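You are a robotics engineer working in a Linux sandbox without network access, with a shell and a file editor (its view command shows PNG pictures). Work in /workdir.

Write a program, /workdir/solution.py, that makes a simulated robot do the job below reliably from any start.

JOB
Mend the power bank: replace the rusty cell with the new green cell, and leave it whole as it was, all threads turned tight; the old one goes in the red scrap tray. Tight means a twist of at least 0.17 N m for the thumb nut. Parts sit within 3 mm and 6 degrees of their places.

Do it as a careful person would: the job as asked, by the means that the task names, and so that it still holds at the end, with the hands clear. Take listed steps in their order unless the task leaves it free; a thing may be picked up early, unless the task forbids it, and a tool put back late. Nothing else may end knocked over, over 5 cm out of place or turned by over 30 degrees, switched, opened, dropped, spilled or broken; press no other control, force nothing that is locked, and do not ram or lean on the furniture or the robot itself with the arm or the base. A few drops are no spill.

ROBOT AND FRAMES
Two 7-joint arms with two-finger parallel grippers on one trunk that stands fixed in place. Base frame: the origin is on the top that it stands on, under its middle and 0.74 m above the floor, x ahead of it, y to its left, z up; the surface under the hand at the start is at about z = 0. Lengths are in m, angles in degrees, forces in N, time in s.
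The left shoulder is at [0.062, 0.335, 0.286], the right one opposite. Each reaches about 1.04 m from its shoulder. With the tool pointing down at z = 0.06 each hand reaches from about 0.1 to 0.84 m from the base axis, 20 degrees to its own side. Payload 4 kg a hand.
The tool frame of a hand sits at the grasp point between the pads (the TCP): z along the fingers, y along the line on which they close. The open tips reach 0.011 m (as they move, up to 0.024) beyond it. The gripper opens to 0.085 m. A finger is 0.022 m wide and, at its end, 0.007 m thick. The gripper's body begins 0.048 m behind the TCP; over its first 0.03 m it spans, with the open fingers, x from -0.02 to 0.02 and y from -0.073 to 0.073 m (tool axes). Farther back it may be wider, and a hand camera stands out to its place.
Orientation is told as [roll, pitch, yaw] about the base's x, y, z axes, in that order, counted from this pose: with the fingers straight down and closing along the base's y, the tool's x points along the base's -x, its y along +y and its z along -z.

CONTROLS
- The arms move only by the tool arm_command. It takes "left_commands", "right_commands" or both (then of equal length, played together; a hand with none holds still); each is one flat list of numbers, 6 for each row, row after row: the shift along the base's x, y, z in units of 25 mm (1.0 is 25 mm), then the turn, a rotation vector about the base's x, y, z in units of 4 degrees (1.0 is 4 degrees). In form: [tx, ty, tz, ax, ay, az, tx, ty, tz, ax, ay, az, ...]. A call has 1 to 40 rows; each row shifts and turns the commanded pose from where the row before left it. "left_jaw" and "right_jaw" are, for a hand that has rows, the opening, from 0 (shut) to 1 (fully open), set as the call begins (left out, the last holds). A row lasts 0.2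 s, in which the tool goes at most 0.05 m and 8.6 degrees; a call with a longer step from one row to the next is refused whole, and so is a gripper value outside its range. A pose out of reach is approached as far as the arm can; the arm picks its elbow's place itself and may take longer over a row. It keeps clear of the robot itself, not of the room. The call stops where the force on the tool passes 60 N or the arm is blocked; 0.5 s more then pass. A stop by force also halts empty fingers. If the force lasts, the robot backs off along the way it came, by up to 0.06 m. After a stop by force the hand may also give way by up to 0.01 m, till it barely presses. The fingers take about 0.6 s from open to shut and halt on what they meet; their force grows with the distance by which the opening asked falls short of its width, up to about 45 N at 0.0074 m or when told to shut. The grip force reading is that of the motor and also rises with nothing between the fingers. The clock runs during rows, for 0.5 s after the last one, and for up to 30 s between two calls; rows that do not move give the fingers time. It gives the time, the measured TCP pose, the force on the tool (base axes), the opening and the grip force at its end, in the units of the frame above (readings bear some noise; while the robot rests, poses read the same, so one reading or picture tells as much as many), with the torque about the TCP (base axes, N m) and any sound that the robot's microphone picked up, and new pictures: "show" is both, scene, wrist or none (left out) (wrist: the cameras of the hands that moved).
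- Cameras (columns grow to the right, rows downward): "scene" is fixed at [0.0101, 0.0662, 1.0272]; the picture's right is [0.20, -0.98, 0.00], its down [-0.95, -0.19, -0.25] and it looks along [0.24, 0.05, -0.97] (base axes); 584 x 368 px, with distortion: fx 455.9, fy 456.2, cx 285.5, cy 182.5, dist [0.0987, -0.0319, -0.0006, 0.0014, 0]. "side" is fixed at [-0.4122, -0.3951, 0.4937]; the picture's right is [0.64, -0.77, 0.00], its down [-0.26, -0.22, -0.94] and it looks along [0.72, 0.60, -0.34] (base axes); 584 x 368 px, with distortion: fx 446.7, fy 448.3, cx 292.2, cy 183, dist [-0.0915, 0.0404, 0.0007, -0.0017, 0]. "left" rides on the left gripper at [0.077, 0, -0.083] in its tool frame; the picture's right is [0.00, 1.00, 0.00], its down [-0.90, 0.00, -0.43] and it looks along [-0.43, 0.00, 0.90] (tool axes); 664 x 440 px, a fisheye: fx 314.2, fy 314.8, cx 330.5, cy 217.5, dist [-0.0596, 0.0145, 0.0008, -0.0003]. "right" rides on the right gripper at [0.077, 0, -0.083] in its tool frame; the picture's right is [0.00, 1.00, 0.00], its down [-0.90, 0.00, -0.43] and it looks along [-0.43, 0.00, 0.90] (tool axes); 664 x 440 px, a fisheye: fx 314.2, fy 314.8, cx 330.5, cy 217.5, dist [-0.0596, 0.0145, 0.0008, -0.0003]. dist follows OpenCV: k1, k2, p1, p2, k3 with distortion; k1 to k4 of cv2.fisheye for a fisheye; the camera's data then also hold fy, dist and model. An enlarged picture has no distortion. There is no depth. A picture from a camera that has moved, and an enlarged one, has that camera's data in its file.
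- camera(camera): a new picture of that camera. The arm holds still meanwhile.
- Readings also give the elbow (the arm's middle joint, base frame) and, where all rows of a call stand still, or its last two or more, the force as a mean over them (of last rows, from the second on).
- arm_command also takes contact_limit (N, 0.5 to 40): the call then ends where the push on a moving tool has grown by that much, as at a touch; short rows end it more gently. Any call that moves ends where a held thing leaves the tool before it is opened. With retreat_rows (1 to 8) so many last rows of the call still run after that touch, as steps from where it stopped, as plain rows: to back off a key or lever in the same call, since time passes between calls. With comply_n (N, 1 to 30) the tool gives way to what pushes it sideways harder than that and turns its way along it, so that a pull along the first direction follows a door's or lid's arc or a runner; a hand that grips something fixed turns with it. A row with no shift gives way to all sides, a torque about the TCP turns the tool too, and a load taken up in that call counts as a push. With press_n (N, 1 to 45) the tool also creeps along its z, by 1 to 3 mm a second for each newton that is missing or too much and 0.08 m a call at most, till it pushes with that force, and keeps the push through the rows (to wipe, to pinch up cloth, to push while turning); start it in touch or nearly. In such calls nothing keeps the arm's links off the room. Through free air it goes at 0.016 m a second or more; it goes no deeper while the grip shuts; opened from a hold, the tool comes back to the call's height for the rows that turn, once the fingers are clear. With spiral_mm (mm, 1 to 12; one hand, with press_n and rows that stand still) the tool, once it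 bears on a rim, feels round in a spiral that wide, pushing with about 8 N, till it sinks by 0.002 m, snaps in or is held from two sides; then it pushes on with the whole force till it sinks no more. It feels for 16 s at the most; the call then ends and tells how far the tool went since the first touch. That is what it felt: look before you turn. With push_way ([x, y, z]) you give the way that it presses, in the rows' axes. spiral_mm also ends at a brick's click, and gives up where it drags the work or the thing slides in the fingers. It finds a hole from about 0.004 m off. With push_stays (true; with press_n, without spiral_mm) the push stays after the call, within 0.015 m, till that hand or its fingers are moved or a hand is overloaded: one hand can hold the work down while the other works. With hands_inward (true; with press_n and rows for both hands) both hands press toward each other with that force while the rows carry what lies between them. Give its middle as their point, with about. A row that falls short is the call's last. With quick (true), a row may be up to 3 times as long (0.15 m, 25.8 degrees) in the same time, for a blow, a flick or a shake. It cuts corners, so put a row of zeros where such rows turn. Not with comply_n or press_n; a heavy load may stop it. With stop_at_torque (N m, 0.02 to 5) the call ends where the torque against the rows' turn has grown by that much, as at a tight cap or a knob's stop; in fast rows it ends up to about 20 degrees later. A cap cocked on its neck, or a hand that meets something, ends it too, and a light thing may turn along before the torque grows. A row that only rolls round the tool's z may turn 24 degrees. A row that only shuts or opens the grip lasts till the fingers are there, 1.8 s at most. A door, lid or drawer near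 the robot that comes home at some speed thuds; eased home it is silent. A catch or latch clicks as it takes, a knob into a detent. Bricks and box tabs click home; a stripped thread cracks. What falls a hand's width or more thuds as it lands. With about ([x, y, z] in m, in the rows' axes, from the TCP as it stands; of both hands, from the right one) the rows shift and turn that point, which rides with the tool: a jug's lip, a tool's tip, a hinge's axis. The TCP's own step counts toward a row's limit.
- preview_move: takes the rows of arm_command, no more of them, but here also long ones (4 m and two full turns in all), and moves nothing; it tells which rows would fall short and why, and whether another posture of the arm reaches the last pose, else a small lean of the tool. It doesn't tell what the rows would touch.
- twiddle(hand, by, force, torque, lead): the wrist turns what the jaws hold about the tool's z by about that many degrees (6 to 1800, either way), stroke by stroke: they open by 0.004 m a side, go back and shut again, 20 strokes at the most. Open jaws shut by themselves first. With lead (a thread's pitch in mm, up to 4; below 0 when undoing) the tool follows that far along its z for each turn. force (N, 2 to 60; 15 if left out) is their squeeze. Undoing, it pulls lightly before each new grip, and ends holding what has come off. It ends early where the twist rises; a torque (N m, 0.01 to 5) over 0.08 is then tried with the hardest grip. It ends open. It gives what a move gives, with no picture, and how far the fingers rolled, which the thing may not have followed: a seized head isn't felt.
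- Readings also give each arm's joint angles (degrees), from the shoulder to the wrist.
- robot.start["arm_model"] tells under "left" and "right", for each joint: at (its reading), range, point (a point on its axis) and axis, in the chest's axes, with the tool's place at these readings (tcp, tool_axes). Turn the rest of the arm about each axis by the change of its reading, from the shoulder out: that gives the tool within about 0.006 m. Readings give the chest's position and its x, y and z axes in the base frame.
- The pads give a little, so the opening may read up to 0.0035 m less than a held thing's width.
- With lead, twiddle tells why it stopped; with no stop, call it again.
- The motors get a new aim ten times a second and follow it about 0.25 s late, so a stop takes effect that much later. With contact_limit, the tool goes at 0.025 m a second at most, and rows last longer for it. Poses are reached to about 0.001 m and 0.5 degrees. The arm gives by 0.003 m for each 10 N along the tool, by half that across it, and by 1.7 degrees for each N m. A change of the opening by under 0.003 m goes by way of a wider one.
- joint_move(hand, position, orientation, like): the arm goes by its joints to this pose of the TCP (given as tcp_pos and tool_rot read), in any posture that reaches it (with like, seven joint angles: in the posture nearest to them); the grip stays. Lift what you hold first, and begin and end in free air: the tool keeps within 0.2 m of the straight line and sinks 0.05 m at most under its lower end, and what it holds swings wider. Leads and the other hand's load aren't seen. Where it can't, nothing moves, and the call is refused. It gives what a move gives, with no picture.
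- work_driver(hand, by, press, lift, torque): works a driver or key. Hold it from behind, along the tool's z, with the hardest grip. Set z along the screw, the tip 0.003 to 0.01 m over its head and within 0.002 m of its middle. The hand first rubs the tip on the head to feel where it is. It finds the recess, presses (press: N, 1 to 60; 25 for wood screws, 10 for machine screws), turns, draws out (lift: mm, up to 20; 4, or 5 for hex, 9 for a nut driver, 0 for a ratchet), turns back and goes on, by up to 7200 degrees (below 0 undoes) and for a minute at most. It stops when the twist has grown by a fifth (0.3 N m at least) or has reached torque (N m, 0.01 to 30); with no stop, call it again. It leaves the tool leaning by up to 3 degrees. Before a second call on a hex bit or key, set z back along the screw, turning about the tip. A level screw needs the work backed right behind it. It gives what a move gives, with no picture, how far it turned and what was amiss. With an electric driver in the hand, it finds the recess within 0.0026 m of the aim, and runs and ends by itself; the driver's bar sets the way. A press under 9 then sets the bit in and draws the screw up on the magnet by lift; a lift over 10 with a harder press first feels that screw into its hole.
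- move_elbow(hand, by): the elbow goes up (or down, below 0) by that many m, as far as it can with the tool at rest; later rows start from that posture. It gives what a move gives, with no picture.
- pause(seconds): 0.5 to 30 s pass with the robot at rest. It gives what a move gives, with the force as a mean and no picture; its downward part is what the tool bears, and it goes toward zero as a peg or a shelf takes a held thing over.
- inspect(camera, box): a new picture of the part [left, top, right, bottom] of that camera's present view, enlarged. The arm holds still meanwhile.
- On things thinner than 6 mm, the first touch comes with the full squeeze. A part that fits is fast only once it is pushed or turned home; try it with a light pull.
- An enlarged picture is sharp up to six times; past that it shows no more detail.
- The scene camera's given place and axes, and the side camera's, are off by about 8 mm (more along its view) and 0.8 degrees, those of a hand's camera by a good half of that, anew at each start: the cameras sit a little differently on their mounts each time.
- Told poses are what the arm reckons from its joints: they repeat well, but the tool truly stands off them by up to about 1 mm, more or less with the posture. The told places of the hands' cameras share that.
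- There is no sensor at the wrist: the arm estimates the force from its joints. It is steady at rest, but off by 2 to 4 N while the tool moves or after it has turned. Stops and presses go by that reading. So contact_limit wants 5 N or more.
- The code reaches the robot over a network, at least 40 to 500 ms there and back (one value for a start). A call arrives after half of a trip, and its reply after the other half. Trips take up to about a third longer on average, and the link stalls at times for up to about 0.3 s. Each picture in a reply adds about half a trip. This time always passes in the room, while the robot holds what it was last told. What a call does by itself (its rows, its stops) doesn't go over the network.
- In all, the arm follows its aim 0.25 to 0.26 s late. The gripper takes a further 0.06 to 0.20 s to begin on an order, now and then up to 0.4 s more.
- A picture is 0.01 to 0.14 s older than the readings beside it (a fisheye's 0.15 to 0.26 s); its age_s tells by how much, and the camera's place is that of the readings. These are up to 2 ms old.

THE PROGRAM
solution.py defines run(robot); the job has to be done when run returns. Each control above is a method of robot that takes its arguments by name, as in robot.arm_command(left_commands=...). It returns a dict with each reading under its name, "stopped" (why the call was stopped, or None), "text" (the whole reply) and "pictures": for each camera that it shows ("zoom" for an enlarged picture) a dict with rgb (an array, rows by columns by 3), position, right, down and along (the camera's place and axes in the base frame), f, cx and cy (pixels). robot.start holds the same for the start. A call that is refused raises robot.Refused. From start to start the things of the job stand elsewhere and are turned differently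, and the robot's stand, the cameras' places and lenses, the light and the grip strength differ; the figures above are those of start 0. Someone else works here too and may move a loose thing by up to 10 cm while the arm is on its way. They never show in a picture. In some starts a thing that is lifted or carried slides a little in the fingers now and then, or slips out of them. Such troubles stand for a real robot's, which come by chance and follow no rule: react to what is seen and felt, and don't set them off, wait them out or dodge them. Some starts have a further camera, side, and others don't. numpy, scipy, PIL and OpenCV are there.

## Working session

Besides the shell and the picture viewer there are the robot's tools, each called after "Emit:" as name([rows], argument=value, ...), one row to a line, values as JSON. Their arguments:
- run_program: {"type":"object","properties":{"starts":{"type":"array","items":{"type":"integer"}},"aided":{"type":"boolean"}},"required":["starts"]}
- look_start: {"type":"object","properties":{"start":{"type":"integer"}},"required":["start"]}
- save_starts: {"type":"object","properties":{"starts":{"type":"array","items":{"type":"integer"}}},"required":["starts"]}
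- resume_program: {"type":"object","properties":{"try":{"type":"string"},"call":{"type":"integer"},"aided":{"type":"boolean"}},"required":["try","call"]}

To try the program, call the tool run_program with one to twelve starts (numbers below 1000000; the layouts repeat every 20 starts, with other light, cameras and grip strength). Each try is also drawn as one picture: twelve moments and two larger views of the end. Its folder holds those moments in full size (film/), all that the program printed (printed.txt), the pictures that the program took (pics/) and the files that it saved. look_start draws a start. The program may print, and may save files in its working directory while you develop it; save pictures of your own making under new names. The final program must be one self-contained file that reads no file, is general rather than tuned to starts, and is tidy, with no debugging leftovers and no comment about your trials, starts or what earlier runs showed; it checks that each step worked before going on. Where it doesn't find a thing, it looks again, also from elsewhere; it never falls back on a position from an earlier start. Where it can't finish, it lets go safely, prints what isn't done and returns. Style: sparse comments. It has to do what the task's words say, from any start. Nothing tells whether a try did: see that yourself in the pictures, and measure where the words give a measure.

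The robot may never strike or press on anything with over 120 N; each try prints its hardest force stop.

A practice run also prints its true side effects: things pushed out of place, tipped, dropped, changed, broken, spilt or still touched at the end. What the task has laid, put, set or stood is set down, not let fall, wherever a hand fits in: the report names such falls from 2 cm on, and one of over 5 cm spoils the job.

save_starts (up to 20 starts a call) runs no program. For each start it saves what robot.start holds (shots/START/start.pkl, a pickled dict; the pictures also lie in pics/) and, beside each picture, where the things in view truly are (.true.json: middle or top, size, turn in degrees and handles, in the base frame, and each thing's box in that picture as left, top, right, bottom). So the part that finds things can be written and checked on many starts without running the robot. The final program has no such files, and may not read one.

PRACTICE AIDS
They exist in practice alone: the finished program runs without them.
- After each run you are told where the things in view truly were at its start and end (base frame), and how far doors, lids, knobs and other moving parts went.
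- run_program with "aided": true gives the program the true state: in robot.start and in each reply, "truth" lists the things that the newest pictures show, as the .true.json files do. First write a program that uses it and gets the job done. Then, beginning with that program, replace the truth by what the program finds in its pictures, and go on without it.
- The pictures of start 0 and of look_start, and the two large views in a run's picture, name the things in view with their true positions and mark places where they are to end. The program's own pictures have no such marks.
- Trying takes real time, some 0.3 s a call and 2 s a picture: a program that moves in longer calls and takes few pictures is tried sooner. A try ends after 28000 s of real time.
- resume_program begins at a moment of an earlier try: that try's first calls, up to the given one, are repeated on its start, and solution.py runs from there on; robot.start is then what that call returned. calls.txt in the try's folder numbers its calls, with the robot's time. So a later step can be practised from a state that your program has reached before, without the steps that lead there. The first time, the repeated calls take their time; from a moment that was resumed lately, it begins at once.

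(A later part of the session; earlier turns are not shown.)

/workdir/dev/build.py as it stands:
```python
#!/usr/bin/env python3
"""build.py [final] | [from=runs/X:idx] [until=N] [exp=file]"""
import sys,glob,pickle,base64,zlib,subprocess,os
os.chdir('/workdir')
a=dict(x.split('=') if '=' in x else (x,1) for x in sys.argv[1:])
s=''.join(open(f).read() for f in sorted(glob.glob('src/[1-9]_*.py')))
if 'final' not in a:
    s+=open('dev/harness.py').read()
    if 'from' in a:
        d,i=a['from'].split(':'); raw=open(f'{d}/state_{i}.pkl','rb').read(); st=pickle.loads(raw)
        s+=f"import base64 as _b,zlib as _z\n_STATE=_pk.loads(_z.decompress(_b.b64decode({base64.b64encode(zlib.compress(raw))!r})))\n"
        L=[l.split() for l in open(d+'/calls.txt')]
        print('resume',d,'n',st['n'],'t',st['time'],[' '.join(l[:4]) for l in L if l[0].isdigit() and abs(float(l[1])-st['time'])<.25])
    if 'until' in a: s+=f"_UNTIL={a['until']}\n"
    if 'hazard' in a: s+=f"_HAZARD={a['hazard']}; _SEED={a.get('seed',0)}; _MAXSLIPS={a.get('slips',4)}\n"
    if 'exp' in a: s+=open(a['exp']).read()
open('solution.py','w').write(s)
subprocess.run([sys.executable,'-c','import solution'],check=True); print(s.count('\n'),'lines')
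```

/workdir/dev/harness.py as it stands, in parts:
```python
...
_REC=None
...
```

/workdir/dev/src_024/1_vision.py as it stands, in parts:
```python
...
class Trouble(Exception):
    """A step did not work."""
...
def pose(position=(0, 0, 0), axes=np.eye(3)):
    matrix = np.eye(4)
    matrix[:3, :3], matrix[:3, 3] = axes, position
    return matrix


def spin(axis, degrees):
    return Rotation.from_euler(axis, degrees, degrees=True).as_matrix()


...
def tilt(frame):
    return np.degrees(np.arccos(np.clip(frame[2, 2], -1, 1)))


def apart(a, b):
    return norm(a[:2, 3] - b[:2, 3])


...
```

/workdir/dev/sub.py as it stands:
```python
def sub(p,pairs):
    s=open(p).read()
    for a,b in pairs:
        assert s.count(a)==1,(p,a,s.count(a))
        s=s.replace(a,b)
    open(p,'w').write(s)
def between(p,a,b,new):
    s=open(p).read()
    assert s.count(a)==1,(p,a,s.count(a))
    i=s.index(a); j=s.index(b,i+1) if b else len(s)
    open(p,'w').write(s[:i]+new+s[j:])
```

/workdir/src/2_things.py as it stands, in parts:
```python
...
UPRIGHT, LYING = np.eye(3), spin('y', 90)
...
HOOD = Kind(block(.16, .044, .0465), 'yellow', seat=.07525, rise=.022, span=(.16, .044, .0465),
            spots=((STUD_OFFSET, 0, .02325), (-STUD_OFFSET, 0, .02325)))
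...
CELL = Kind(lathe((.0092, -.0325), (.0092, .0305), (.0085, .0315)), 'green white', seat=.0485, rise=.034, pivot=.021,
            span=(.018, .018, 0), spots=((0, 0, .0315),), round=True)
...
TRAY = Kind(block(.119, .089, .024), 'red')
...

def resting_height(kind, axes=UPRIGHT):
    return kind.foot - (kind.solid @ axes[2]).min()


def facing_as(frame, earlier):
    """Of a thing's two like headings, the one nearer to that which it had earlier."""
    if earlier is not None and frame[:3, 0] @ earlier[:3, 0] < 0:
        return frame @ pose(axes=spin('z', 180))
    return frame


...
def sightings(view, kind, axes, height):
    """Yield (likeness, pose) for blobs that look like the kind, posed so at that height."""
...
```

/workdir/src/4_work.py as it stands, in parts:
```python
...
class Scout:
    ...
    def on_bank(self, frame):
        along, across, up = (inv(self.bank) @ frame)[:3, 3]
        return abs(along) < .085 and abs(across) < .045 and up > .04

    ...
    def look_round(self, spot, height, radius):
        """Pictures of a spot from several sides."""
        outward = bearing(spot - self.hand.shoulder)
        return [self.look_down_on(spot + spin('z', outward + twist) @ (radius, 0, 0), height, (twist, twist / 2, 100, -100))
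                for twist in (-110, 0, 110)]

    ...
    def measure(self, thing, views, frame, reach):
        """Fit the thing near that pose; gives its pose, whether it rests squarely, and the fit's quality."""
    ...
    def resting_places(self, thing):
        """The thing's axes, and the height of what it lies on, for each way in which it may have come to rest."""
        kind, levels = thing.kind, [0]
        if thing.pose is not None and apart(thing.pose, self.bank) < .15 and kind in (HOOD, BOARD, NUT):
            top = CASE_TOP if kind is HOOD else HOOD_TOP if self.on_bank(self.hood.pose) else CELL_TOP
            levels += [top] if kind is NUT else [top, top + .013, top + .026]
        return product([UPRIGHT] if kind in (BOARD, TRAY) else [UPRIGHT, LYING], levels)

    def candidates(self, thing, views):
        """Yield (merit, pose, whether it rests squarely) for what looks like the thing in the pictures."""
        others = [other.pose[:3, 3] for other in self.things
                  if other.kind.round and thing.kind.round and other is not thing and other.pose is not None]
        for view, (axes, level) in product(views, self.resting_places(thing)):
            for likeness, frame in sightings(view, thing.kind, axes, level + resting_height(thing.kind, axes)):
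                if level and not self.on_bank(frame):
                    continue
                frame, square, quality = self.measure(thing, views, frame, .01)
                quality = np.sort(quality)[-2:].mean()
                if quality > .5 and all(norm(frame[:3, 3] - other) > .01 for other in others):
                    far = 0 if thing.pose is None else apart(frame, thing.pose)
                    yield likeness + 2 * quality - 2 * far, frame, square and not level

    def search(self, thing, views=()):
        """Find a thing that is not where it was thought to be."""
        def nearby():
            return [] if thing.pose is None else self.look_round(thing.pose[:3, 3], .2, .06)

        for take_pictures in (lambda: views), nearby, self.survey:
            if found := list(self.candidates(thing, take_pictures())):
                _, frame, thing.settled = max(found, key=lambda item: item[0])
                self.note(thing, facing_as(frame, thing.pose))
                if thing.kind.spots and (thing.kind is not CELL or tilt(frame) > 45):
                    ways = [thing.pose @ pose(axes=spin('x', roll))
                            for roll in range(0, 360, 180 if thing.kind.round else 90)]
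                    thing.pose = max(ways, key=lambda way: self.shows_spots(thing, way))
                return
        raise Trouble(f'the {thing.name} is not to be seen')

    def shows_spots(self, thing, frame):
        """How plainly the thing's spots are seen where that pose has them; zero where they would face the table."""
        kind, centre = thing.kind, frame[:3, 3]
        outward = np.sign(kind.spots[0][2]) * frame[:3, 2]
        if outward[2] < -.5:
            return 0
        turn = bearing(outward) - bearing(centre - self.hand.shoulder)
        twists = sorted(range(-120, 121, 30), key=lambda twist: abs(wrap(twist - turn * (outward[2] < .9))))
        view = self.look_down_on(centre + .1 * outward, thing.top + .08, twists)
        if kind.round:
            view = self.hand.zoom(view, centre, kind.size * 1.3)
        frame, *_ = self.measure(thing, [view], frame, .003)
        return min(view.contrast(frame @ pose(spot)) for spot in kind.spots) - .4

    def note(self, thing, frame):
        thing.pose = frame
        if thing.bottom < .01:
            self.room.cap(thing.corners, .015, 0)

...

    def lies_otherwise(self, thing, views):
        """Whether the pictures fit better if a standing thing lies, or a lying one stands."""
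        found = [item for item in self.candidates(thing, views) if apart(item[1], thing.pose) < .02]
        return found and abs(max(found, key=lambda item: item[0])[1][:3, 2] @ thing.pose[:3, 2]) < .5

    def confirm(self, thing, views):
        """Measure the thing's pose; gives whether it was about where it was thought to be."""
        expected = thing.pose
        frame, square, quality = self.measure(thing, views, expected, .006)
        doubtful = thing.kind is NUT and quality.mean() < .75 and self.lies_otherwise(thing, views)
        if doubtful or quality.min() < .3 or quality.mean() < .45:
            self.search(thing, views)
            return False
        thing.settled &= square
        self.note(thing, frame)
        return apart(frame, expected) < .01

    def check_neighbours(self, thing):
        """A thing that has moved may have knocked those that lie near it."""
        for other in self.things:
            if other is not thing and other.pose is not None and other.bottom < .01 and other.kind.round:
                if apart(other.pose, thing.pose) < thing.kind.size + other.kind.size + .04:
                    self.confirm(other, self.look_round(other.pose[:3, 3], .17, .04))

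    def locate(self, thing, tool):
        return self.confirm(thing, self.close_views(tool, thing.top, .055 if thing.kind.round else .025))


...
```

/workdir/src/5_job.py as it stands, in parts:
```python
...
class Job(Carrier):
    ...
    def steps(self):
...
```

```bash
cd /workdir && cat > /tmp/e.py <<'E'
import sys; sys.path.insert(0,'dev')
from sub import *
p='src/4_work.py'
between(p,'    def candidates(self, thing, views):','    def shows_spots(self','''    def candidates(self, thing, views):
        """Yield what looks like the thing in the pictures."""
        lookalikes = [other.pose[:3, 3] for other in self.things if thing.kind.round and other is not thing
                      and other.pose is not None and other.kind not in (HOOD, TRAY)]
        for view, (axes, level) in product(views, self.resting_places(thing)):
            for likeness, frame in sightings(view, thing.kind, axes, level + resting_height(thing.kind, axes)):
                if level and not self.on_bank(frame):
                    continue
                frame, square, quality = self.measure(thing, views, frame, .01)
                quality = np.sort(quality)[-2:].mean()
                if quality > .5 and all(norm(frame[:3, 3] - other) > .012 for other in lookalikes):
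                    far = 0 if thing.pose is None else apart(frame, thing.pose)
                    yield Find(likeness + 2 * quality - 2 * far, quality, frame, square and not level)

    def search(self, thing, views=()):
        """Find a thing that is not where it was thought to be."""
        def nearby():
            return [] if thing.pose is None else self.look_round(thing.pose[:3, 3], .2, .06)

        found = []
        for take_pictures in (lambda: views), nearby, self.survey:
            found += self.candidates(thing, take_pictures())
            if found and max(found).quality > .7:
                break
        if not found:
            raise Trouble(f'the {thing.name} is not to be seen')
        thing.settled = max(found).square
        self.note(thing, facing_as(max(found).pose, thing.pose))
        if thing.kind.spots and (thing.kind is not CELL or tilt(thing.pose) > 45):
            ways = [thing.pose @ pose(axes=spin('x', roll)) for roll in range(0, 360, 180 if thing.kind.round else 90)]
            thing.pose = max(ways, key=lambda way: self.shows_spots(thing, way))

''')
between(p,'    def lies_otherwise(self, thing, views):','    def confirm(self, thing, views):','''    def lies_otherwise(self, thing, views):
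        """Whether the pictures plainly show the thing near by, but shifted or turned over."""
        found = [find for find in self.candidates(thing, views) if apart(find.pose, thing.pose) < .06]
        if not found or max(found).quality < .7:
            return False
        return apart(max(found).pose, thing.pose) > .01 or abs(max(found).pose[:3, 2] @ thing.pose[:3, 2]) < .5

''')
between(p,'    def check_neighbours(self, thing):','    def locate(self, thing, tool):','''    def check_neighbours(self, thing):
        """A thing that has moved may have knocked those that lie near it."""
        for other in *self.nuts, self.cell:
            if other is not thing and other.bottom < .01 and apart(other.pose, thing.pose) < thing.kind.size + .06:
                views = self.look_round(other.pose[:3, 3], .17, .04)
                if self.lies_otherwise(other, views):
                    self.search(other, views)

''')
sub('src/2_things.py',[('''def resting_height(kind''','''@dataclass(order=True)
class Find:
    merit: float
    quality: float = field(compare=False)
    pose: np.ndarray = field(compare=False)
    square: bool = field(compare=False)  # rests squarely on the table


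def resting_height(kind''')])
E
python3 /tmp/e.py; grep -n "SLIP\|==" runs/024_start47/out.txt | tail -12 | cut -c1-80 | head -8;  python3 dev/build.py from=runs/024_start47:11
```

```text
73:[271 639s] == 5 find the rusty cell
76:[278 650s] == 6 put the rusty cell in the tray
87:[304 696s] == 7 put in the new cell
101:[341 760s] == 8 put back the contact board
114:[372 810s] == 9 put back the hood
127:[400 858s] == 10 tighten the first nut
140:[470 1036s] == 11 tighten the second nut
155:[512 1126s] == 11 tighten the second nut
resume runs/024_start47 n 470 t 1036.5 ['469 1036.5 s arm_command']
1656 lines
```

Emit:
resume_program(try="024_start47", call=470, aided=true)

```text
start 47: the program ran to its end; ended at 1346 s after 131 calls; force stops 0; side effects: none; picture: runs/028_start47/film.png
truly, at the start (base frame, m): green cell middle [0.285, -0.165, 0.033], turned 62.0 degrees; yellow hood middle [0.228, -0.04, 0.075], turned -90.0 degrees; thumb nut middle [0.228, 0.028, 0.105], turned -90.0 degrees; thumb nut middle [0.228, -0.108, 0.105], turned -90.0 degrees; scrap top [0.318, -0.29, 0.004], turned -90.0 degrees; leaflet middle [0.52, -0.117, 0.133], turned -96.0 degrees; ring binder middle [0.588, -0.59, 0.159], turned -90.0 degrees; red scrap tray middle [0.318, -0.29, 0.012], turned -90.0 degrees; power bank middle [0.212, -0.04, 0.056], turned -90.0 degrees
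truly, at the end (base frame, m): green cell middle [0.228, -0.04, 0.049], turned 167.0 degrees; blue contact board middle [0.228, -0.04, 0.087], turned -90.0 degrees; yellow hood middle [0.228, -0.041, 0.075], turned -89.0 degrees; thumb nut middle [0.227, 0.028, 0.105], turned -36.0 degrees; thumb nut middle [0.228, -0.108, 0.105], turned -62.0 degrees; rusty cell middle [0.331, -0.289, 0.037], turned -90.0 degrees; scrap top [0.318, -0.29, 0.004], turned -90.0 degrees; power bank middle [0.212, -0.04, 0.056], turned -90.0 degrees; red scrap tray middle [0.318, -0.29, 0.012], turned -90.0 degrees; leaflet middle [0.52, -0.117, 0.133], turned -96.0 degrees
```

```bash
cd /workdir && cut -c1-150 runs/028_start47/out.txt | grep -v "align\|contrast\|touch"; cat > dev/exp/cell.py <<'E'
def _EXPERIMENT(job,steps):
    _REC.n=259
    def a():
        job.rusty.pose=pose((.27,-.11,.009),LYING); job.hood.pose=pose((.428,-.004,.023),spin('z',88)@spin('x',90))
        job.search(job.rusty)
    return [('search',a),steps[0]]
E
python3 dev/build.py from=runs/024_start57:6 exp=dev/exp/cell.py
```

```text
[470 1037s] == 11 tighten the second nut
[471 1037s]    grip second thumb nut right turn 165 lean 30
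[480 1058s]    otherwise False
[497 1102s]    spots [-0.68  0.73  0.  ] 1.26 [0.53]
[502 1116s]    spots [ 0.68 -0.73 -0.  ] -0.35 [0.62]
[502 1116s]    search second thumb nut [419.8 -31.   12.6] -76 tilt 90 err [ 1.8 -1.   0.6] yaw 0.0 Ttilt 85
[502 1116s]    locate second thumb nut False [419.8 -31.   12.6] -75.9 tilt 90.0 [0.62] err [ 1.8 -1.   0.6] yaw 0.0 Ttilt 85
[503 1116s]    grip second thumb nut right turn 133 lean 45
[511 1129s]    otherwise False
[511 1129s]    locate second thumb nut True [418.4 -30.3  12.1] 133.0 tilt 90.0 [0.54 0.08] err [ 0.4 -0.3  0.1] yaw 0.0 Ttilt 85
[522 1151s]    hold second thumb nut [-3.7  1.4 22. ] d [ 0.4  1.4 -2.3 -0.   0.4  0. ] [0.59] w 0.0249 err [ 1.  -1.4  1.6] yaw 0.0 Ttilt 5
[524 1158s]    let go second thumb nut [340.   10.    6.5] 90 gap 2.2
[527 1161s]    grip second thumb nut right turn 45 lean 0
[533 1171s]    locate second thumb nut True [339.9  10.7   6.9] 44.8 tilt 0.0 [0.8  0.91] err [ 0.9 -0.3 -0.1] yaw 0.0 Ttilt 0
[542 1188s]    hold second thumb nut [-0.3  0.6 18.9] d [ 0.2  0.6 -1.   0.  -0.3  0. ] [0.95] w 0.0249 err [0.5 0.1 1.5] yaw 0.0 Ttilt 1
[548 1194s]    stud [ 229.2 -108.3  108.6] moved [-0.3  0.4  0.6] [0.63 0.92]
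[550 1194s]    hold second thumb nut [-0.5  0.6 18.7] d [-0.2 -0.  -0.2  0.   0.1  0. ] [0.96] w 0.0249 err [0.5 0.7 1.6] yaw 0.0 Ttilt 1
[594 1335s] twiddle: the twist at the wrist rose to the torque asked for 
[600 1344s]    nut sits [ 229.4 -108.1  106.4] [0.98 0.98]
[601 1346s] end; real 443
resume runs/024_start57 n 227 t 511.5 ['226 511.5 s arm_command', '227 511.7 s camera']
1662 lines
```

Emit:
resume_program(try="024_start57", call=258, aided=true)

```text
start 57: the program ran to its end; ended at 637 s after 37 calls; force stops 0; side effects: none; picture: runs/029_start57/film.png
truly, at the start (base frame, m): green cell middle [0.091, -0.032, 0.033], turned 177.0 degrees; yellow hood middle [0.228, -0.04, 0.075], turned -90.0 degrees; thumb nut middle [0.228, 0.028, 0.105], turned -90.0 degrees; thumb nut middle [0.228, -0.108, 0.105], turned -90.0 degrees; scrap top [0.269, -0.199, 0.004], turned 13.0 degrees; ring binder middle [0.588, -0.59, 0.159], turned -90.0 degrees; leaflet middle [0.568, -0.169, 0.133], turned -107.0 degrees; power bank middle [0.212, -0.04, 0.056], turned -90.0 degrees
truly, at the end (base frame, m): green cell middle [0.228, 0.005, 0.049], turned -90.0 degrees; green cell middle [0.228, -0.017, 0.049], turned -90.0 degrees; green cell middle [0.091, -0.032, 0.033], turned 177.0 degrees; green cell middle [0.228, -0.063, 0.049], turned -90.0 degrees; green cell middle [0.228, -0.085, 0.049], turned -90.0 degrees; blue contact board middle [0.42, 0.211, 0.006], turned -90.0 degrees; yellow hood middle [0.428, -0.004, 0.022], turned -92.0 degrees; thumb nut middle [0.323, -0.033, 0.007], turned -153.0 degrees; thumb nut middle [0.321, 0.031, 0.007], turned 24.0 degrees; rusty cell middle [0.271, -0.201, 0.013], turned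 -78.0 degrees; scrap top [0.269, -0.2, 0.004], turned 12.0 degrees; red scrap tray middle [0.269, -0.2, 0.012], turned 12.0 degrees; power bank middle [0.212, -0.04, 0.056], turned -90.0 degrees; leaflet middle [0.568, -0.169, 0.133], turned -107.0 degrees
```

```bash
cd /workdir && cut -c1-150 runs/029_start57/out.txt | grep -v "align\|contrast"
```

```text
[265 583s]    search rusty cell [ 277.2 -112.1    9.6] 135 tilt 90 err [-1.8  0.9 -1.4] yaw 0.0 Ttilt 94
[265 583s] == 6 put the rusty cell in the tray
[266 583s]    grip rusty cell right turn -45 lean 0
[271 596s]    locate rusty cell True [ 276.2 -111.4   10.5] -44.3 tilt 90.0 [0.8  0.66] err [-2.8  1.6 -0.5] yaw 0.0 Ttilt 94
[276 605s]      touch False [0.  0.4 0.2] z 27.2 F [-1.2, 0.0, 2.2]
[278 609s]      touch False [ 0.  -0.1  0.3] z 56.4 F [-1.0, 0.7, 0.2]
[283 616s]    hold rusty cell [-19.5   0.   16.9] d [0. 0. 0. 0. 0. 0.] [0.15] w 0.018 err [-3.3 -0.2 -1.2] yaw 0.0 Ttilt 94
[283 616s]    locate tray True [ 267.6 -200.    12.1] 12.4 tilt 0.0 [0.83] err [-1.4  0.   0.1] yaw 0.4 Ttilt 0
[285 621s]      touch True [-0.7 -0.2  9.1] z 31.1 F [0.7, 0.5, 2.2]
[285 621s]    let go rusty cell [ 267.7 -200.3   13.1] 12 gap 1.0
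[295 634s]    locate rusty cell True [ 268.4 -200.9   13.3] 12.3 tilt 90.0 [0.84 0.9 ] err [-2.6  0.1  0.3] yaw 0.0 Ttilt 90
[296 636s] end; real 80
```

```bash
cd /workdir && python3 dev/build.py
```

```text
1654 lines
```

Emit:
run_program(starts=[100,101,102,103,104,105,106,107,108,109,110,111], aided=true)

```text
start 100: the program ran to its end; ended at 939 s after 471 calls; force stops 0; side effects: none; picture: runs/030_start100/film.png
truly, at the start (base frame, m): green cell middle [0.159, 0.293, 0.033], turned -106.0 degrees; yellow hood middle [0.228, 0.06, 0.075], turned -90.0 degrees; thumb nut middle [0.228, 0.128, 0.105], turned -90.0 degrees; thumb nut middle [0.228, -0.008, 0.105], turned -90.0 degrees; scrap top [0.368, 0.116, 0.004], turned -95.0 degrees; leaflet middle [0.583, -0.055, 0.133], turned -99.0 degrees; power bank middle [0.212, 0.06, 0.056], turned -90.0 degrees; red scrap tray middle [0.368, 0.116, 0.012], turned -95.0 degrees; magnifying glass middle [0.618, 0.48, 0.009], turned -65.0 degrees
truly, at the end (base frame, m): green cell middle [0.228, 0.06, 0.049], turned -15.0 degrees; blue contact board middle [0.228, 0.059, 0.087], turned -90.0 degrees; yellow hood middle [0.228, 0.06, 0.075], turned -90.0 degrees; thumb nut middle [0.227, 0.127, 0.105], turned -50.0 degrees; thumb nut middle [0.228, -0.009, 0.105], turned 76.0 degrees; rusty cell middle [0.368, 0.117, 0.037], turned -95.0 degrees; scrap top [0.368, 0.116, 0.004], turned -95.0 degrees; power bank middle [0.212, 0.059, 0.056], turned -90.0 degrees; red scrap tray middle [0.368, 0.116, 0.012], turned -95.0 degrees; leaflet middle [0.583, -0.055, 0.133], turned -99.0 degrees

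start 101: the program ran to its end; ended at 975 s after 472 calls; force stops 0; side effects: none; picture: runs/030_start101/film.png
truly, at the start (base frame, m): green cell middle [0.381, 0.078, 0.033], turned 70.0 degrees; yellow hood middle [0.228, -0.09, 0.075], turned -90.0 degrees; thumb nut middle [0.228, -0.022, 0.105], turned -90.0 degrees; thumb nut middle [0.228, -0.158, 0.105], turned -90.0 degrees; scrap top [0.314, -0.195, 0.004], turned 93.0 degrees; ring binder middle [0.588, -0.64, 0.159], turned -90.0 degrees; leaflet middle [0.578, -0.111, 0.133], turned -98.0 degrees; power bank middle [0.212, -0.09, 0.056], turned -90.0 degrees
truly, at the end (base frame, m): green cell middle [0.227, -0.09, 0.049], turned 115.0 degrees; blue contact board middle [0.228, -0.09, 0.087], turned -90.0 degrees; yellow hood middle [0.228, -0.091, 0.075], turned -90.0 degrees; thumb nut middle [0.227, -0.022, 0.105], turned 121.0 degrees; thumb nut middle [0.228, -0.158, 0.105], turned 139.0 degrees; rusty cell middle [0.314, -0.195, 0.037], turned -178.0 degrees; scrap top [0.314, -0.195, 0.004], turned 93.0 degrees; power bank middle [0.212, -0.09, 0.056], turned -90.0 degrees; red scrap tray middle [0.314, -0.195, 0.012], turned 93.0 degrees; leaflet middle [0.578, -0.111, 0.133], turned -98.0 degrees

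start 102: the program ran to its end; ended at 945 s after 564 calls; force stops 0; side effects: none; picture: runs/030_start102/film.png
truly, at the start (base frame, m): green cell middle [0.337, 0.097, 0.033], turned 116.0 degrees; yellow hood middle [0.228, 0.01, 0.075], turned -90.0 degrees; thumb nut middle [0.228, 0.078, 0.105], turned -90.0 degrees; thumb nut middle [0.228, -0.058, 0.105], turned -90.0 degrees; scrap top [0.318, -0.24, 0.004], turned -90.0 degrees; leaflet middle [0.566, -0.098, 0.133], turned -102.0 degrees; red scrap tray middle [0.318, -0.24, 0.012], turned -90.0 degrees; ring binder middle [0.588, -0.54, 0.159], turned -90.0 degrees; power bank middle [0.212, 0.01, 0.056], turned -90.0 degrees; magnifying glass middle [0.618, 0.43, 0.009], turned -65.0 degrees
truly, at the end (base frame, m): green cell middle [0.227, 0.009, 0.049], turned 144.0 degrees; blue contact board middle [0.227, 0.009, 0.087], turned -90.0 degrees; yellow hood middle [0.075, 0.018, 0.022], turned -93.0 degrees; thumb nut middle [0.291, 0.037, 0.012], turned -157.0 degrees; thumb nut middle [0.32, -0.069, 0.007], turned -12.0 degrees; rusty cell middle [0.334, -0.239, 0.037], turned -111.0 degrees; scrap top [0.318, -0.24, 0.004], turned -90.0 degrees; power bank middle [0.211, 0.009, 0.056], turned -90.0 degrees; leaflet middle [0.566, -0.098, 0.133], turned -102.0 degrees; red scrap tray middle [0.318, -0.24, 0.012], turned -90.0 degrees
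Trying to tighten the first nut: the load slipped out of the fingers
Trying to tighten the first nut: the right arm fell short
Trying to tighten the first nut: the fingers met something over the first thumb nut
Trying to tighten the first nut: the right arm fell short
Trying to tighten the first nut: the fingers met something over the first thumb nut
Trying to tighten the first nut: the fingers met something over the first thumb nut
Trying to tighten the first nut: the fingers met something over the first thumb nut
Trying to tighten the first nut: the fingers met something over the first thumb nut
Trying to tighten the first nut: the right arm fell short
Trying to tighten the first nut: the fingers met something over the first thumb nut
Not done: tighten the first nut, tighten the second nut

start 103: the program ran to its end; ended at 996 s after 469 calls; force stops 0; side effects: none; picture: runs/030_start103/film.png
truly, at the start (base frame, m): green cell middle [0.353, 0.054, 0.033], turned -60.0 degrees; yellow hood middle [0.228, 0.06, 0.075], turned -90.0 degrees; thumb nut middle [0.228, 0.128, 0.105], turned -90.0 degrees; thumb nut middle [0.228, -0.008, 0.105], turned -90.0 degrees; scrap top [0.318, -0.19, 0.004], turned -90.0 degrees; leaflet middle [0.587, 0.03, 0.133], turned -93.0 degrees; red scrap tray middle [0.318, -0.19, 0.012], turned -90.0 degrees; magnifying glass middle [0.618, 0.48, 0.009], turned -65.0 degrees; power bank middle [0.212, 0.06, 0.056], turned -90.0 degrees; ring binder middle [0.588, -0.49, 0.159], turned -90.0 degrees
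truly, at the end (base frame, m): green cell middle [0.228, 0.06, 0.049], turned -29.0 degrees; blue contact board middle [0.227, 0.06, 0.087], turned -90.0 degrees; yellow hood middle [0.228, 0.06, 0.075], turned -89.0 degrees; thumb nut middle [0.228, 0.128, 0.105], turned -52.0 degrees; thumb nut middle [0.228, -0.008, 0.105], turned 124.0 degrees; rusty cell middle [0.319, -0.192, 0.037], turned -121.0 degrees; scrap top [0.318, -0.19, 0.004], turned -90.0 degrees; power bank middle [0.212, 0.06, 0.056], turned -90.0 degrees; red scrap tray middle [0.318, -0.19, 0.012], turned -90.0 degrees; leaflet middle [0.587, 0.03, 0.133], turned -93.0 degrees

start 104: the program ran to its end; ended at 895 s after 471 calls; force stops 0; side effects: none; picture: runs/030_start104/film.png
truly, at the start (base frame, m): green cell middle [0.393, -0.01, 0.033], turned -79.0 degrees; yellow hood middle [0.228, -0.09, 0.075], turned -90.0 degrees; thumb nut middle [0.228, -0.022, 0.105], turned -90.0 degrees; thumb nut middle [0.228, -0.158, 0.105], turned -90.0 degrees; scrap top [0.318, -0.34, 0.004], turned -90.0 degrees; ring binder middle [0.588, -0.64, 0.159], turned -90.0 degrees; leaflet middle [0.58, -0.101, 0.133], turned -92.0 degrees; red scrap tray middle [0.318, -0.34, 0.012], turned -90.0 degrees; power bank middle [0.212, -0.09, 0.056], turned -90.0 degrees
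truly, at the end (base frame, m): green cell middle [0.228, -0.089, 0.049], turned -48.0 degrees; blue contact board middle [0.228, -0.089, 0.087], turned -90.0 degrees; yellow hood middle [0.228, -0.089, 0.075], turned -90.0 degrees; thumb nut middle [0.227, -0.022, 0.105], turned 121.0 degrees; thumb nut middle [0.229, -0.158, 0.105], turned 128.0 degrees; rusty cell middle [0.334, -0.342, 0.037], turned -150.0 degrees; scrap top [0.318, -0.34, 0.004], turned -90.0 degrees; power bank middle [0.212, -0.09, 0.056], turned -90.0 degrees; red scrap tray middle [0.318, -0.34, 0.012], turned -90.0 degrees; leaflet middle [0.58, -0.101, 0.133], turned -92.0 degrees

start 105: the program ran to its end; ended at 984 s after 473 calls; force stops 0; side effects: none; picture: runs/030_start105/film.png
truly, at the start (base frame, m): green cell middle [0.247, 0.187, 0.033], turned 111.0 degrees; yellow hood middle [0.228, 0.06, 0.075], turned -90.0 degrees; thumb nut middle [0.228, 0.128, 0.105], turned -90.0 degrees; thumb nut middle [0.228, -0.008, 0.105], turned -90.0 degrees; scrap top [0.318, -0.19, 0.004], turned -90.0 degrees; leaflet middle [0.511, 0.132, 0.133], turned -92.0 degrees; magnifying glass middle [0.618, 0.48, 0.009], turned -65.0 degrees; red scrap tray middle [0.318, -0.19, 0.012], turned -90.0 degrees; power bank middle [0.212, 0.06, 0.056], turned -90.0 degrees; white key middle [0.309, 0.608, 0.007], turned -73.0 degrees; ring binder middle [0.588, -0.49, 0.159], turned -90.0 degrees
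truly, at the end (base frame, m): green cell middle [0.228, 0.061, 0.049], turned 141.0 degrees; blue contact board middle [0.228, 0.061, 0.087], turned -90.0 degrees; yellow hood middle [0.228, 0.061, 0.075], turned -90.0 degrees; thumb nut middle [0.227, 0.128, 0.105], turned -39.0 degrees; thumb nut middle [0.229, -0.008, 0.105], turned 154.0 degrees; rusty cell middle [0.32, -0.191, 0.037], turned -120.0 degrees; scrap top [0.318, -0.19, 0.004], turned -90.0 degrees; power bank middle [0.212, 0.06, 0.056], turned -90.0 degrees; red scrap tray middle [0.318, -0.19, 0.012], turned -90.0 degrees; leaflet middle [0.511, 0.132, 0.133], turned -92.0 degrees

start 106: the program ran to its end; ended at 965 s after 473 calls; force stops 0; side effects: none; picture: runs/030_start106/film.png
truly, at the start (base frame, m): green cell middle [0.371, 0.011, 0.033], turned -139.0 degrees; yellow hood middle [0.228, 0.06, 0.075], turned -90.0 degrees; thumb nut middle [0.228, 0.128, 0.105], turned -90.0 degrees; thumb nut middle [0.228, -0.008, 0.105], turned -90.0 degrees; scrap top [0.318, -0.19, 0.004], turned -90.0 degrees; leaflet middle [0.537, -0.036, 0.133], turned -87.0 degrees; ring binder middle [0.588, -0.49, 0.159], turned -90.0 degrees; red scrap tray middle [0.318, -0.19, 0.012], turned -90.0 degrees; power bank middle [0.212, 0.06, 0.056], turned -90.0 degrees
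truly, at the end (base frame, m): green cell middle [0.228, 0.06, 0.049], turned 161.0 degrees; blue contact board middle [0.228, 0.06, 0.087], turned -90.0 degrees; yellow hood middle [0.228, 0.059, 0.075], turned -90.0 degrees; thumb nut middle [0.227, 0.128, 0.105], turned -44.0 degrees; thumb nut middle [0.228, -0.008, 0.105], turned 141.0 degrees; rusty cell middle [0.32, -0.191, 0.037], turned -120.0 degrees; scrap top [0.318, -0.19, 0.004], turned -90.0 degrees; power bank middle [0.212, 0.06, 0.056], turned -90.0 degrees; red scrap tray middle [0.318, -0.19, 0.012], turned -90.0 degrees; leaflet middle [0.537, -0.036, 0.133], turned -87.0 degrees

start 107: the program ran to its end; ended at 1126 s after 496 calls; force stops 0; side effects: none; picture: runs/030_start107/film.png
truly, at the start (base frame, m): green cell middle [0.285, -0.165, 0.033], turned 62.0 degrees; yellow hood middle [0.228, -0.04, 0.075], turned -90.0 degrees; thumb nut middle [0.228, 0.028, 0.105], turned -90.0 degrees; thumb nut middle [0.228, -0.108, 0.105], turned -90.0 degrees; scrap top [0.318, -0.29, 0.004], turned -90.0 degrees; ring binder middle [0.588, -0.59, 0.159], turned -90.0 degrees; leaflet middle [0.52, -0.117, 0.133], turned -96.0 degrees; red scrap tray middle [0.318, -0.29, 0.012], turned -90.0 degrees; power bank middle [0.212, -0.04, 0.056], turned -90.0 degrees
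truly, at the end (base frame, m): green cell middle [0.227, -0.04, 0.049], turned 167.0 degrees; blue contact board middle [0.227, -0.04, 0.087], turned -90.0 degrees; yellow hood middle [0.228, -0.041, 0.075], turned -90.0 degrees; thumb nut middle [0.227, 0.028, 0.105], turned -35.0 degrees; thumb nut middle [0.228, -0.108, 0.105], turned 140.0 degrees; rusty cell middle [0.334, -0.292, 0.037], turned -90.0 degrees; scrap top [0.318, -0.29, 0.004], turned -90.0 degrees; power bank middle [0.212, -0.04, 0.056], turned -90.0 degrees; red scrap tray middle [0.318, -0.29, 0.012], turned -90.0 degrees; leaflet middle [0.52, -0.117, 0.133], turned -96.0 degrees
Trying to tighten the second nut: the fingers missed the second thumb nut

start 108: the program ran to its end; ended at 965 s after 467 calls; force stops 0; side effects: none; picture: runs/030_start108/film.png
truly, at the start (base frame, m): green cell middle [0.391, 0.202, 0.033], turned 143.0 degrees; yellow hood middle [0.228, -0.04, 0.075], turned -90.0 degrees; thumb nut middle [0.228, 0.028, 0.105], turned -90.0 degrees; thumb nut middle [0.228, -0.108, 0.105], turned -90.0 degrees; scrap top [0.318, -0.29, 0.004], turned -90.0 degrees; leaflet middle [0.516, -0.057, 0.133], turned -94.0 degrees; red scrap tray middle [0.318, -0.29, 0.012], turned -90.0 degrees; ring binder middle [0.588, -0.59, 0.159], turned -90.0 degrees; power bank middle [0.212, -0.04, 0.056], turned -90.0 degrees
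truly, at the end (base frame, m): green cell middle [0.228, -0.04, 0.049], turned 171.0 degrees; blue contact board middle [0.227, -0.041, 0.087], turned -90.0 degrees; yellow hood middle [0.227, -0.041, 0.075], turned -90.0 degrees; thumb nut middle [0.227, 0.027, 0.105], turned -65.0 degrees; thumb nut middle [0.228, -0.109, 0.105], turned -28.0 degrees; rusty cell middle [0.334, -0.291, 0.037], turned -150.0 degrees; scrap top [0.318, -0.29, 0.004], turned -90.0 degrees; power bank middle [0.212, -0.041, 0.056], turned -90.0 degrees; red scrap tray middle [0.318, -0.29, 0.012], turned -90.0 degrees; leaflet middle [0.516, -0.057, 0.133], turned -94.0 degrees

start 109: the program ran to its end; ended at 922 s after 467 calls; force stops 0; side effects: none; picture: runs/030_start109/film.png
truly, at the start (base frame, m): green cell middle [0.3, 0.011, 0.033], turned 159.0 degrees; yellow hood middle [0.228, -0.09, 0.075], turned -90.0 degrees; thumb nut middle [0.228, -0.022, 0.105], turned -90.0 degrees; thumb nut middle [0.228, -0.158, 0.105], turned -90.0 degrees; scrap top [0.223, -0.255, 0.004], turned -175.0 degrees; ring binder middle [0.588, -0.64, 0.159], turned -90.0 degrees; leaflet middle [0.523, -0.123, 0.133], turned -73.0 degrees; power bank middle [0.212, -0.09, 0.056], turned -90.0 degrees
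truly, at the end (base frame, m): green cell middle [0.228, -0.09, 0.049], turned -156.0 degrees; blue contact board middle [0.228, -0.09, 0.087], turned -90.0 degrees; yellow hood middle [0.228, -0.091, 0.075], turned -90.0 degrees; thumb nut middle [0.227, -0.022, 0.105], turned 143.0 degrees; thumb nut middle [0.228, -0.158, 0.105], turned 13.0 degrees; rusty cell middle [0.255, -0.27, 0.037], turned -145.0 degrees; scrap top [0.223, -0.255, 0.004], turned -175.0 degrees; power bank middle [0.212, -0.09, 0.056], turned -90.0 degrees; red scrap tray middle [0.223, -0.255, 0.012], turned -175.0 degrees; leaflet middle [0.523, -0.123, 0.133], turned -73.0 degrees

start 110: the program ran to its end; ended at 914 s after 473 calls; force stops 0; side effects: none; picture: runs/030_start110/film.png
truly, at the start (base frame, m): green cell middle [0.113, 0.147, 0.033], turned 3.0 degrees; yellow hood middle [0.228, 0.06, 0.075], turned -90.0 degrees; thumb nut middle [0.228, 0.128, 0.105], turned -90.0 degrees; thumb nut middle [0.228, -0.008, 0.105], turned -90.0 degrees; scrap top [0.318, -0.19, 0.004], turned -90.0 degrees; leaflet middle [0.527, 0.136, 0.133], turned -89.0 degrees; red scrap tray middle [0.318, -0.19, 0.012], turned -90.0 degrees; ring binder middle [0.588, -0.49, 0.159], turned -90.0 degrees; power bank middle [0.212, 0.06, 0.056], turned -90.0 degrees
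truly, at the end (base frame, m): green cell middle [0.228, 0.059, 0.049], turned 3.0 degrees; yellow hood middle [0.228, 0.059, 0.075], turned -90.0 degrees; thumb nut middle [0.228, 0.128, 0.105], turned -39.0 degrees; thumb nut middle [0.228, -0.008, 0.105], turned 138.0 degrees; rusty cell middle [0.317, -0.191, 0.037], turned -120.0 degrees; scrap top [0.318, -0.19, 0.004], turned -90.0 degrees; power bank middle [0.212, 0.06, 0.056], turned -90.0 degrees; red scrap tray middle [0.318, -0.19, 0.012], turned -90.0 degrees; leaflet middle [0.527, 0.136, 0.133], turned -89.0 degrees

start 111: the program ran to its end; ended at 1051 s after 501 calls; force stops 0; side effects: none; picture: runs/030_start111/film.png
truly, at the start (base frame, m): green cell middle [0.197, 0.141, 0.033], turned 24.0 degrees; yellow hood middle [0.228, -0.04, 0.075], turned -90.0 degrees; thumb nut middle [0.228, 0.028, 0.105], turned -90.0 degrees; thumb nut middle [0.228, -0.108, 0.105], turned -90.0 degrees; scrap top [0.318, -0.29, 0.004], turned -90.0 degrees; leaflet middle [0.534, -0.154, 0.133], turned -76.0 degrees; ring binder middle [0.588, -0.59, 0.159], turned -90.0 degrees; power bank middle [0.212, -0.04, 0.056], turned -90.0 degrees; red scrap tray middle [0.318, -0.29, 0.012], turned -90.0 degrees; magnifying glass middle [0.618, 0.38, 0.009], turned -65.0 degrees
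truly, at the end (base frame, m): green cell middle [0.228, -0.04, 0.049], turned 40.0 degrees; blue contact board middle [0.227, -0.04, 0.087], turned -90.0 degrees; yellow hood middle [0.227, -0.039, 0.075], turned -90.0 degrees; thumb nut middle [0.227, 0.028, 0.105], turned -72.0 degrees; thumb nut middle [0.228, -0.108, 0.105], turned 143.0 degrees; rusty cell middle [0.333, -0.293, 0.037], turned -150.0 degrees; scrap top [0.318, -0.29, 0.004], turned -90.0 degrees; power bank middle [0.212, -0.04, 0.056], turned -90.0 degrees; red scrap tray middle [0.318, -0.29, 0.012], turned -90.0 degrees; leaflet middle [0.534, -0.154, 0.133], turned -76.0 degrees
Trying to tighten the first nut: the fingers missed the first thumb nut
```

```bash
cd /workdir && sed -n '/== 10 /,$p' runs/030_start102/out.txt | cut -c1-160 | grep -v "contrast" | head -70
```

```text
[330 596s] == 10 tighten the first nut
[331 596s]    grip first thumb nut right turn 45 lean 0
[337 604s]    locate first thumb nut True [340.   10.1   6.7] 44.9 tilt 0.0 [0.77 0.96] err [-0.  -0.9 -0.3] yaw 0.0 Ttilt 0
[341 610s]      align 4 [-0.1 -0.2 -0.6 -0.3  0.   0.1]
[342 612s]      touch False [ 0.2 -0.3  0.4] z 26.6 F [3.3, 1.8, 0.8]
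[344 615s]      touch False [ 0.  -0.2  0.1] z 56.6 F [-1.3, 1.7, 0.9]
[346 620s] arm_command: stopped in row 14 (right hand): the held thing left the tool; the commanded pose is now the measured one thud
Trying to tighten the first nut: the load slipped out of the fingers
[346 620s] !! TROUBLE; recover
[357 647s]    spots [-0.19  0.98  0.  ] 1.23 [0.72]
[360 653s]    spots [ 0.19 -0.98 -0.  ] -0.35 [0.82]
[360 653s]    search first thumb nut [291.4  36.8  12.1] 101 tilt 90 err [ 0.4 -0.2  0.1] yaw 0.0 Ttilt 85
[360 653s] == 10 tighten the first nut
[361 653s]    grip first thumb nut right turn 101 lean 45
[370 664s]    otherwise False
[370 664s]    locate first thumb nut True [291.3  37.   11.9] 100.6 tilt 90.0 [0.4  0.91] err [ 0.3  0.  -0.1] yaw 0.0 Ttilt 85
Trying to tighten the first nut: the right arm fell short
[375 672s] !! TROUBLE; recover
[377 675s] == 10 tighten the first nut
[378 675s]    grip first thumb nut right turn 101 lean 45
[386 686s]    otherwise False
[386 686s]    locate first thumb nut True [291.4  36.4  12.2] 101.1 tilt 90.0 [0.5  0.31] err [ 0.4 -0.6  0.2] yaw 0.0 Ttilt 85
[390 693s]      align 4 [ 2.9 -0.1  0.8  0.2  0.2 -0.1]
[391 694s]      touch True [  8.2 -19.4  21.1] z 47.4 F [1.2, -0.9, 0.7]
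Trying to tighten the first nut: the fingers met something over the first thumb nut
[391 694s] !! TROUBLE; recover
[393 698s] == 10 tighten the first nut
[394 698s]    grip first thumb nut right turn 101 lean 0
[401 706s]    locate first thumb nut True [291.4  37.1  12.3] 101.1 tilt 90.0 [0.78 1.  ] err [0.4 0.1 0.3] yaw 0.0 Ttilt 85
Trying to tighten the first nut: the right arm fell short
[406 713s] !! TROUBLE; recover
[408 715s] == 10 tighten the first nut
[409 715s]    grip first thumb nut right turn 101 lean 30
[416 723s]    otherwise False
[416 723s]    locate first thumb nut True [291.6  36.1  12.6] 100.5 tilt 90.0 [0.   0.25] err [ 0.6 -0.9  0.6] yaw 0.0 Ttilt 85
[418 727s]      align 2 [-0.3  0.1  0.2  0.1  0.   0. ]
[419 729s]      touch True [ 4.6 -5.7 10.2] z 39.7 F [3.1, 2.9, 3.6]
Trying to tighten the first nut: the fingers met something over the first thumb nut
[419 729s] !! TROUBLE; recover
[421 733s] == 10 tighten the first nut
[422 733s]    grip first thumb nut right turn -80 lean 45
[434 751s]    locate first thumb nut True [291.2  37.4  12.4] -79.2 tilt 90.0 [1.   0.69] err [0.2 0.4 0.4] yaw 0.0 Ttilt 85
[438 757s]      align 4 [ 1.4  0.4  2.1  0.1 -0.2 -0.2]
[439 758s]      touch True [-1.7 22.  24. ] z 50.5 F [1.3, -1.5, -0.4]
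Trying to tighten the first nut: the fingers met something over the first thumb nut
[439 758s] !! TROUBLE; recover
[441 762s] == 10 tighten the first nut
[443 762s]    grip first thumb nut right turn 101 lean 15
[451 776s]    otherwise False
[451 776s]    locate first thumb nut True [291.4  36.4  12.2] 100.8 tilt 90.0 [0.08 0.1 ] err [ 0.4 -0.6  0.2] yaw 0.0 Ttilt 85
[454 782s]      align 3 [-0.   0.1  0.2 -0.1 -0.1  0. ]
[455 784s]      touch True [ 4.1 -1.4  9.8] z 40.8 F [-0.4, -1.4, 0.4]
Trying to tighten the first nut: the fingers met something over the first thumb nut
[455 784s] !! TROUBLE; recover
[457 787s] == 10 tighten the first nut
[458 787s]    grip first thumb nut right turn 101 lean 15
[466 796s]    otherwise False
[481 823s]    spots [-0.15  0.99  0.  ] 1.1 [0.69]
[485 830s]    spots [ 0.15 -0.99 -0.  ] -0.35 [0.81]
[485 830s]    search first thumb nut [291.4  36.9  12.2] 99 tilt 90 err [ 0.4 -0.1  0.2] yaw 0.0 Ttilt 85
[485 830s]    locate first thumb nut False [291.4  36.9  12.2] 98.7 tilt 90.0 [0.81] err [ 0.4 -0.1  0.2] yaw 0.0 Ttilt 85
[486 830s]    grip first thumb nut right turn -81 lean 45
[495 845s]    otherwise False
[495 845s]    locate first thumb nut True [291.2  37.5  12.2] -79.3 tilt 90.0 [0.87 0.91] err [0.2 0.5 0.2] yaw 0.0 Ttilt 85
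[499 851s]      align 4 [ 1.4  0.5  2.2  0.1 -0.1 -0.1]
[500 852s]      touch True [-2.7 24.  26.4] z 52.8 F [3.0, 0.3, 0.6]
Trying to tighten the first nut: the fingers met something over the first thumb nut
[500 852s] !! TROUBLE; recover
[502 856s] == 10 tighten the first nut
[503 856s]    grip first thumb nut right turn 101 lean 15
```

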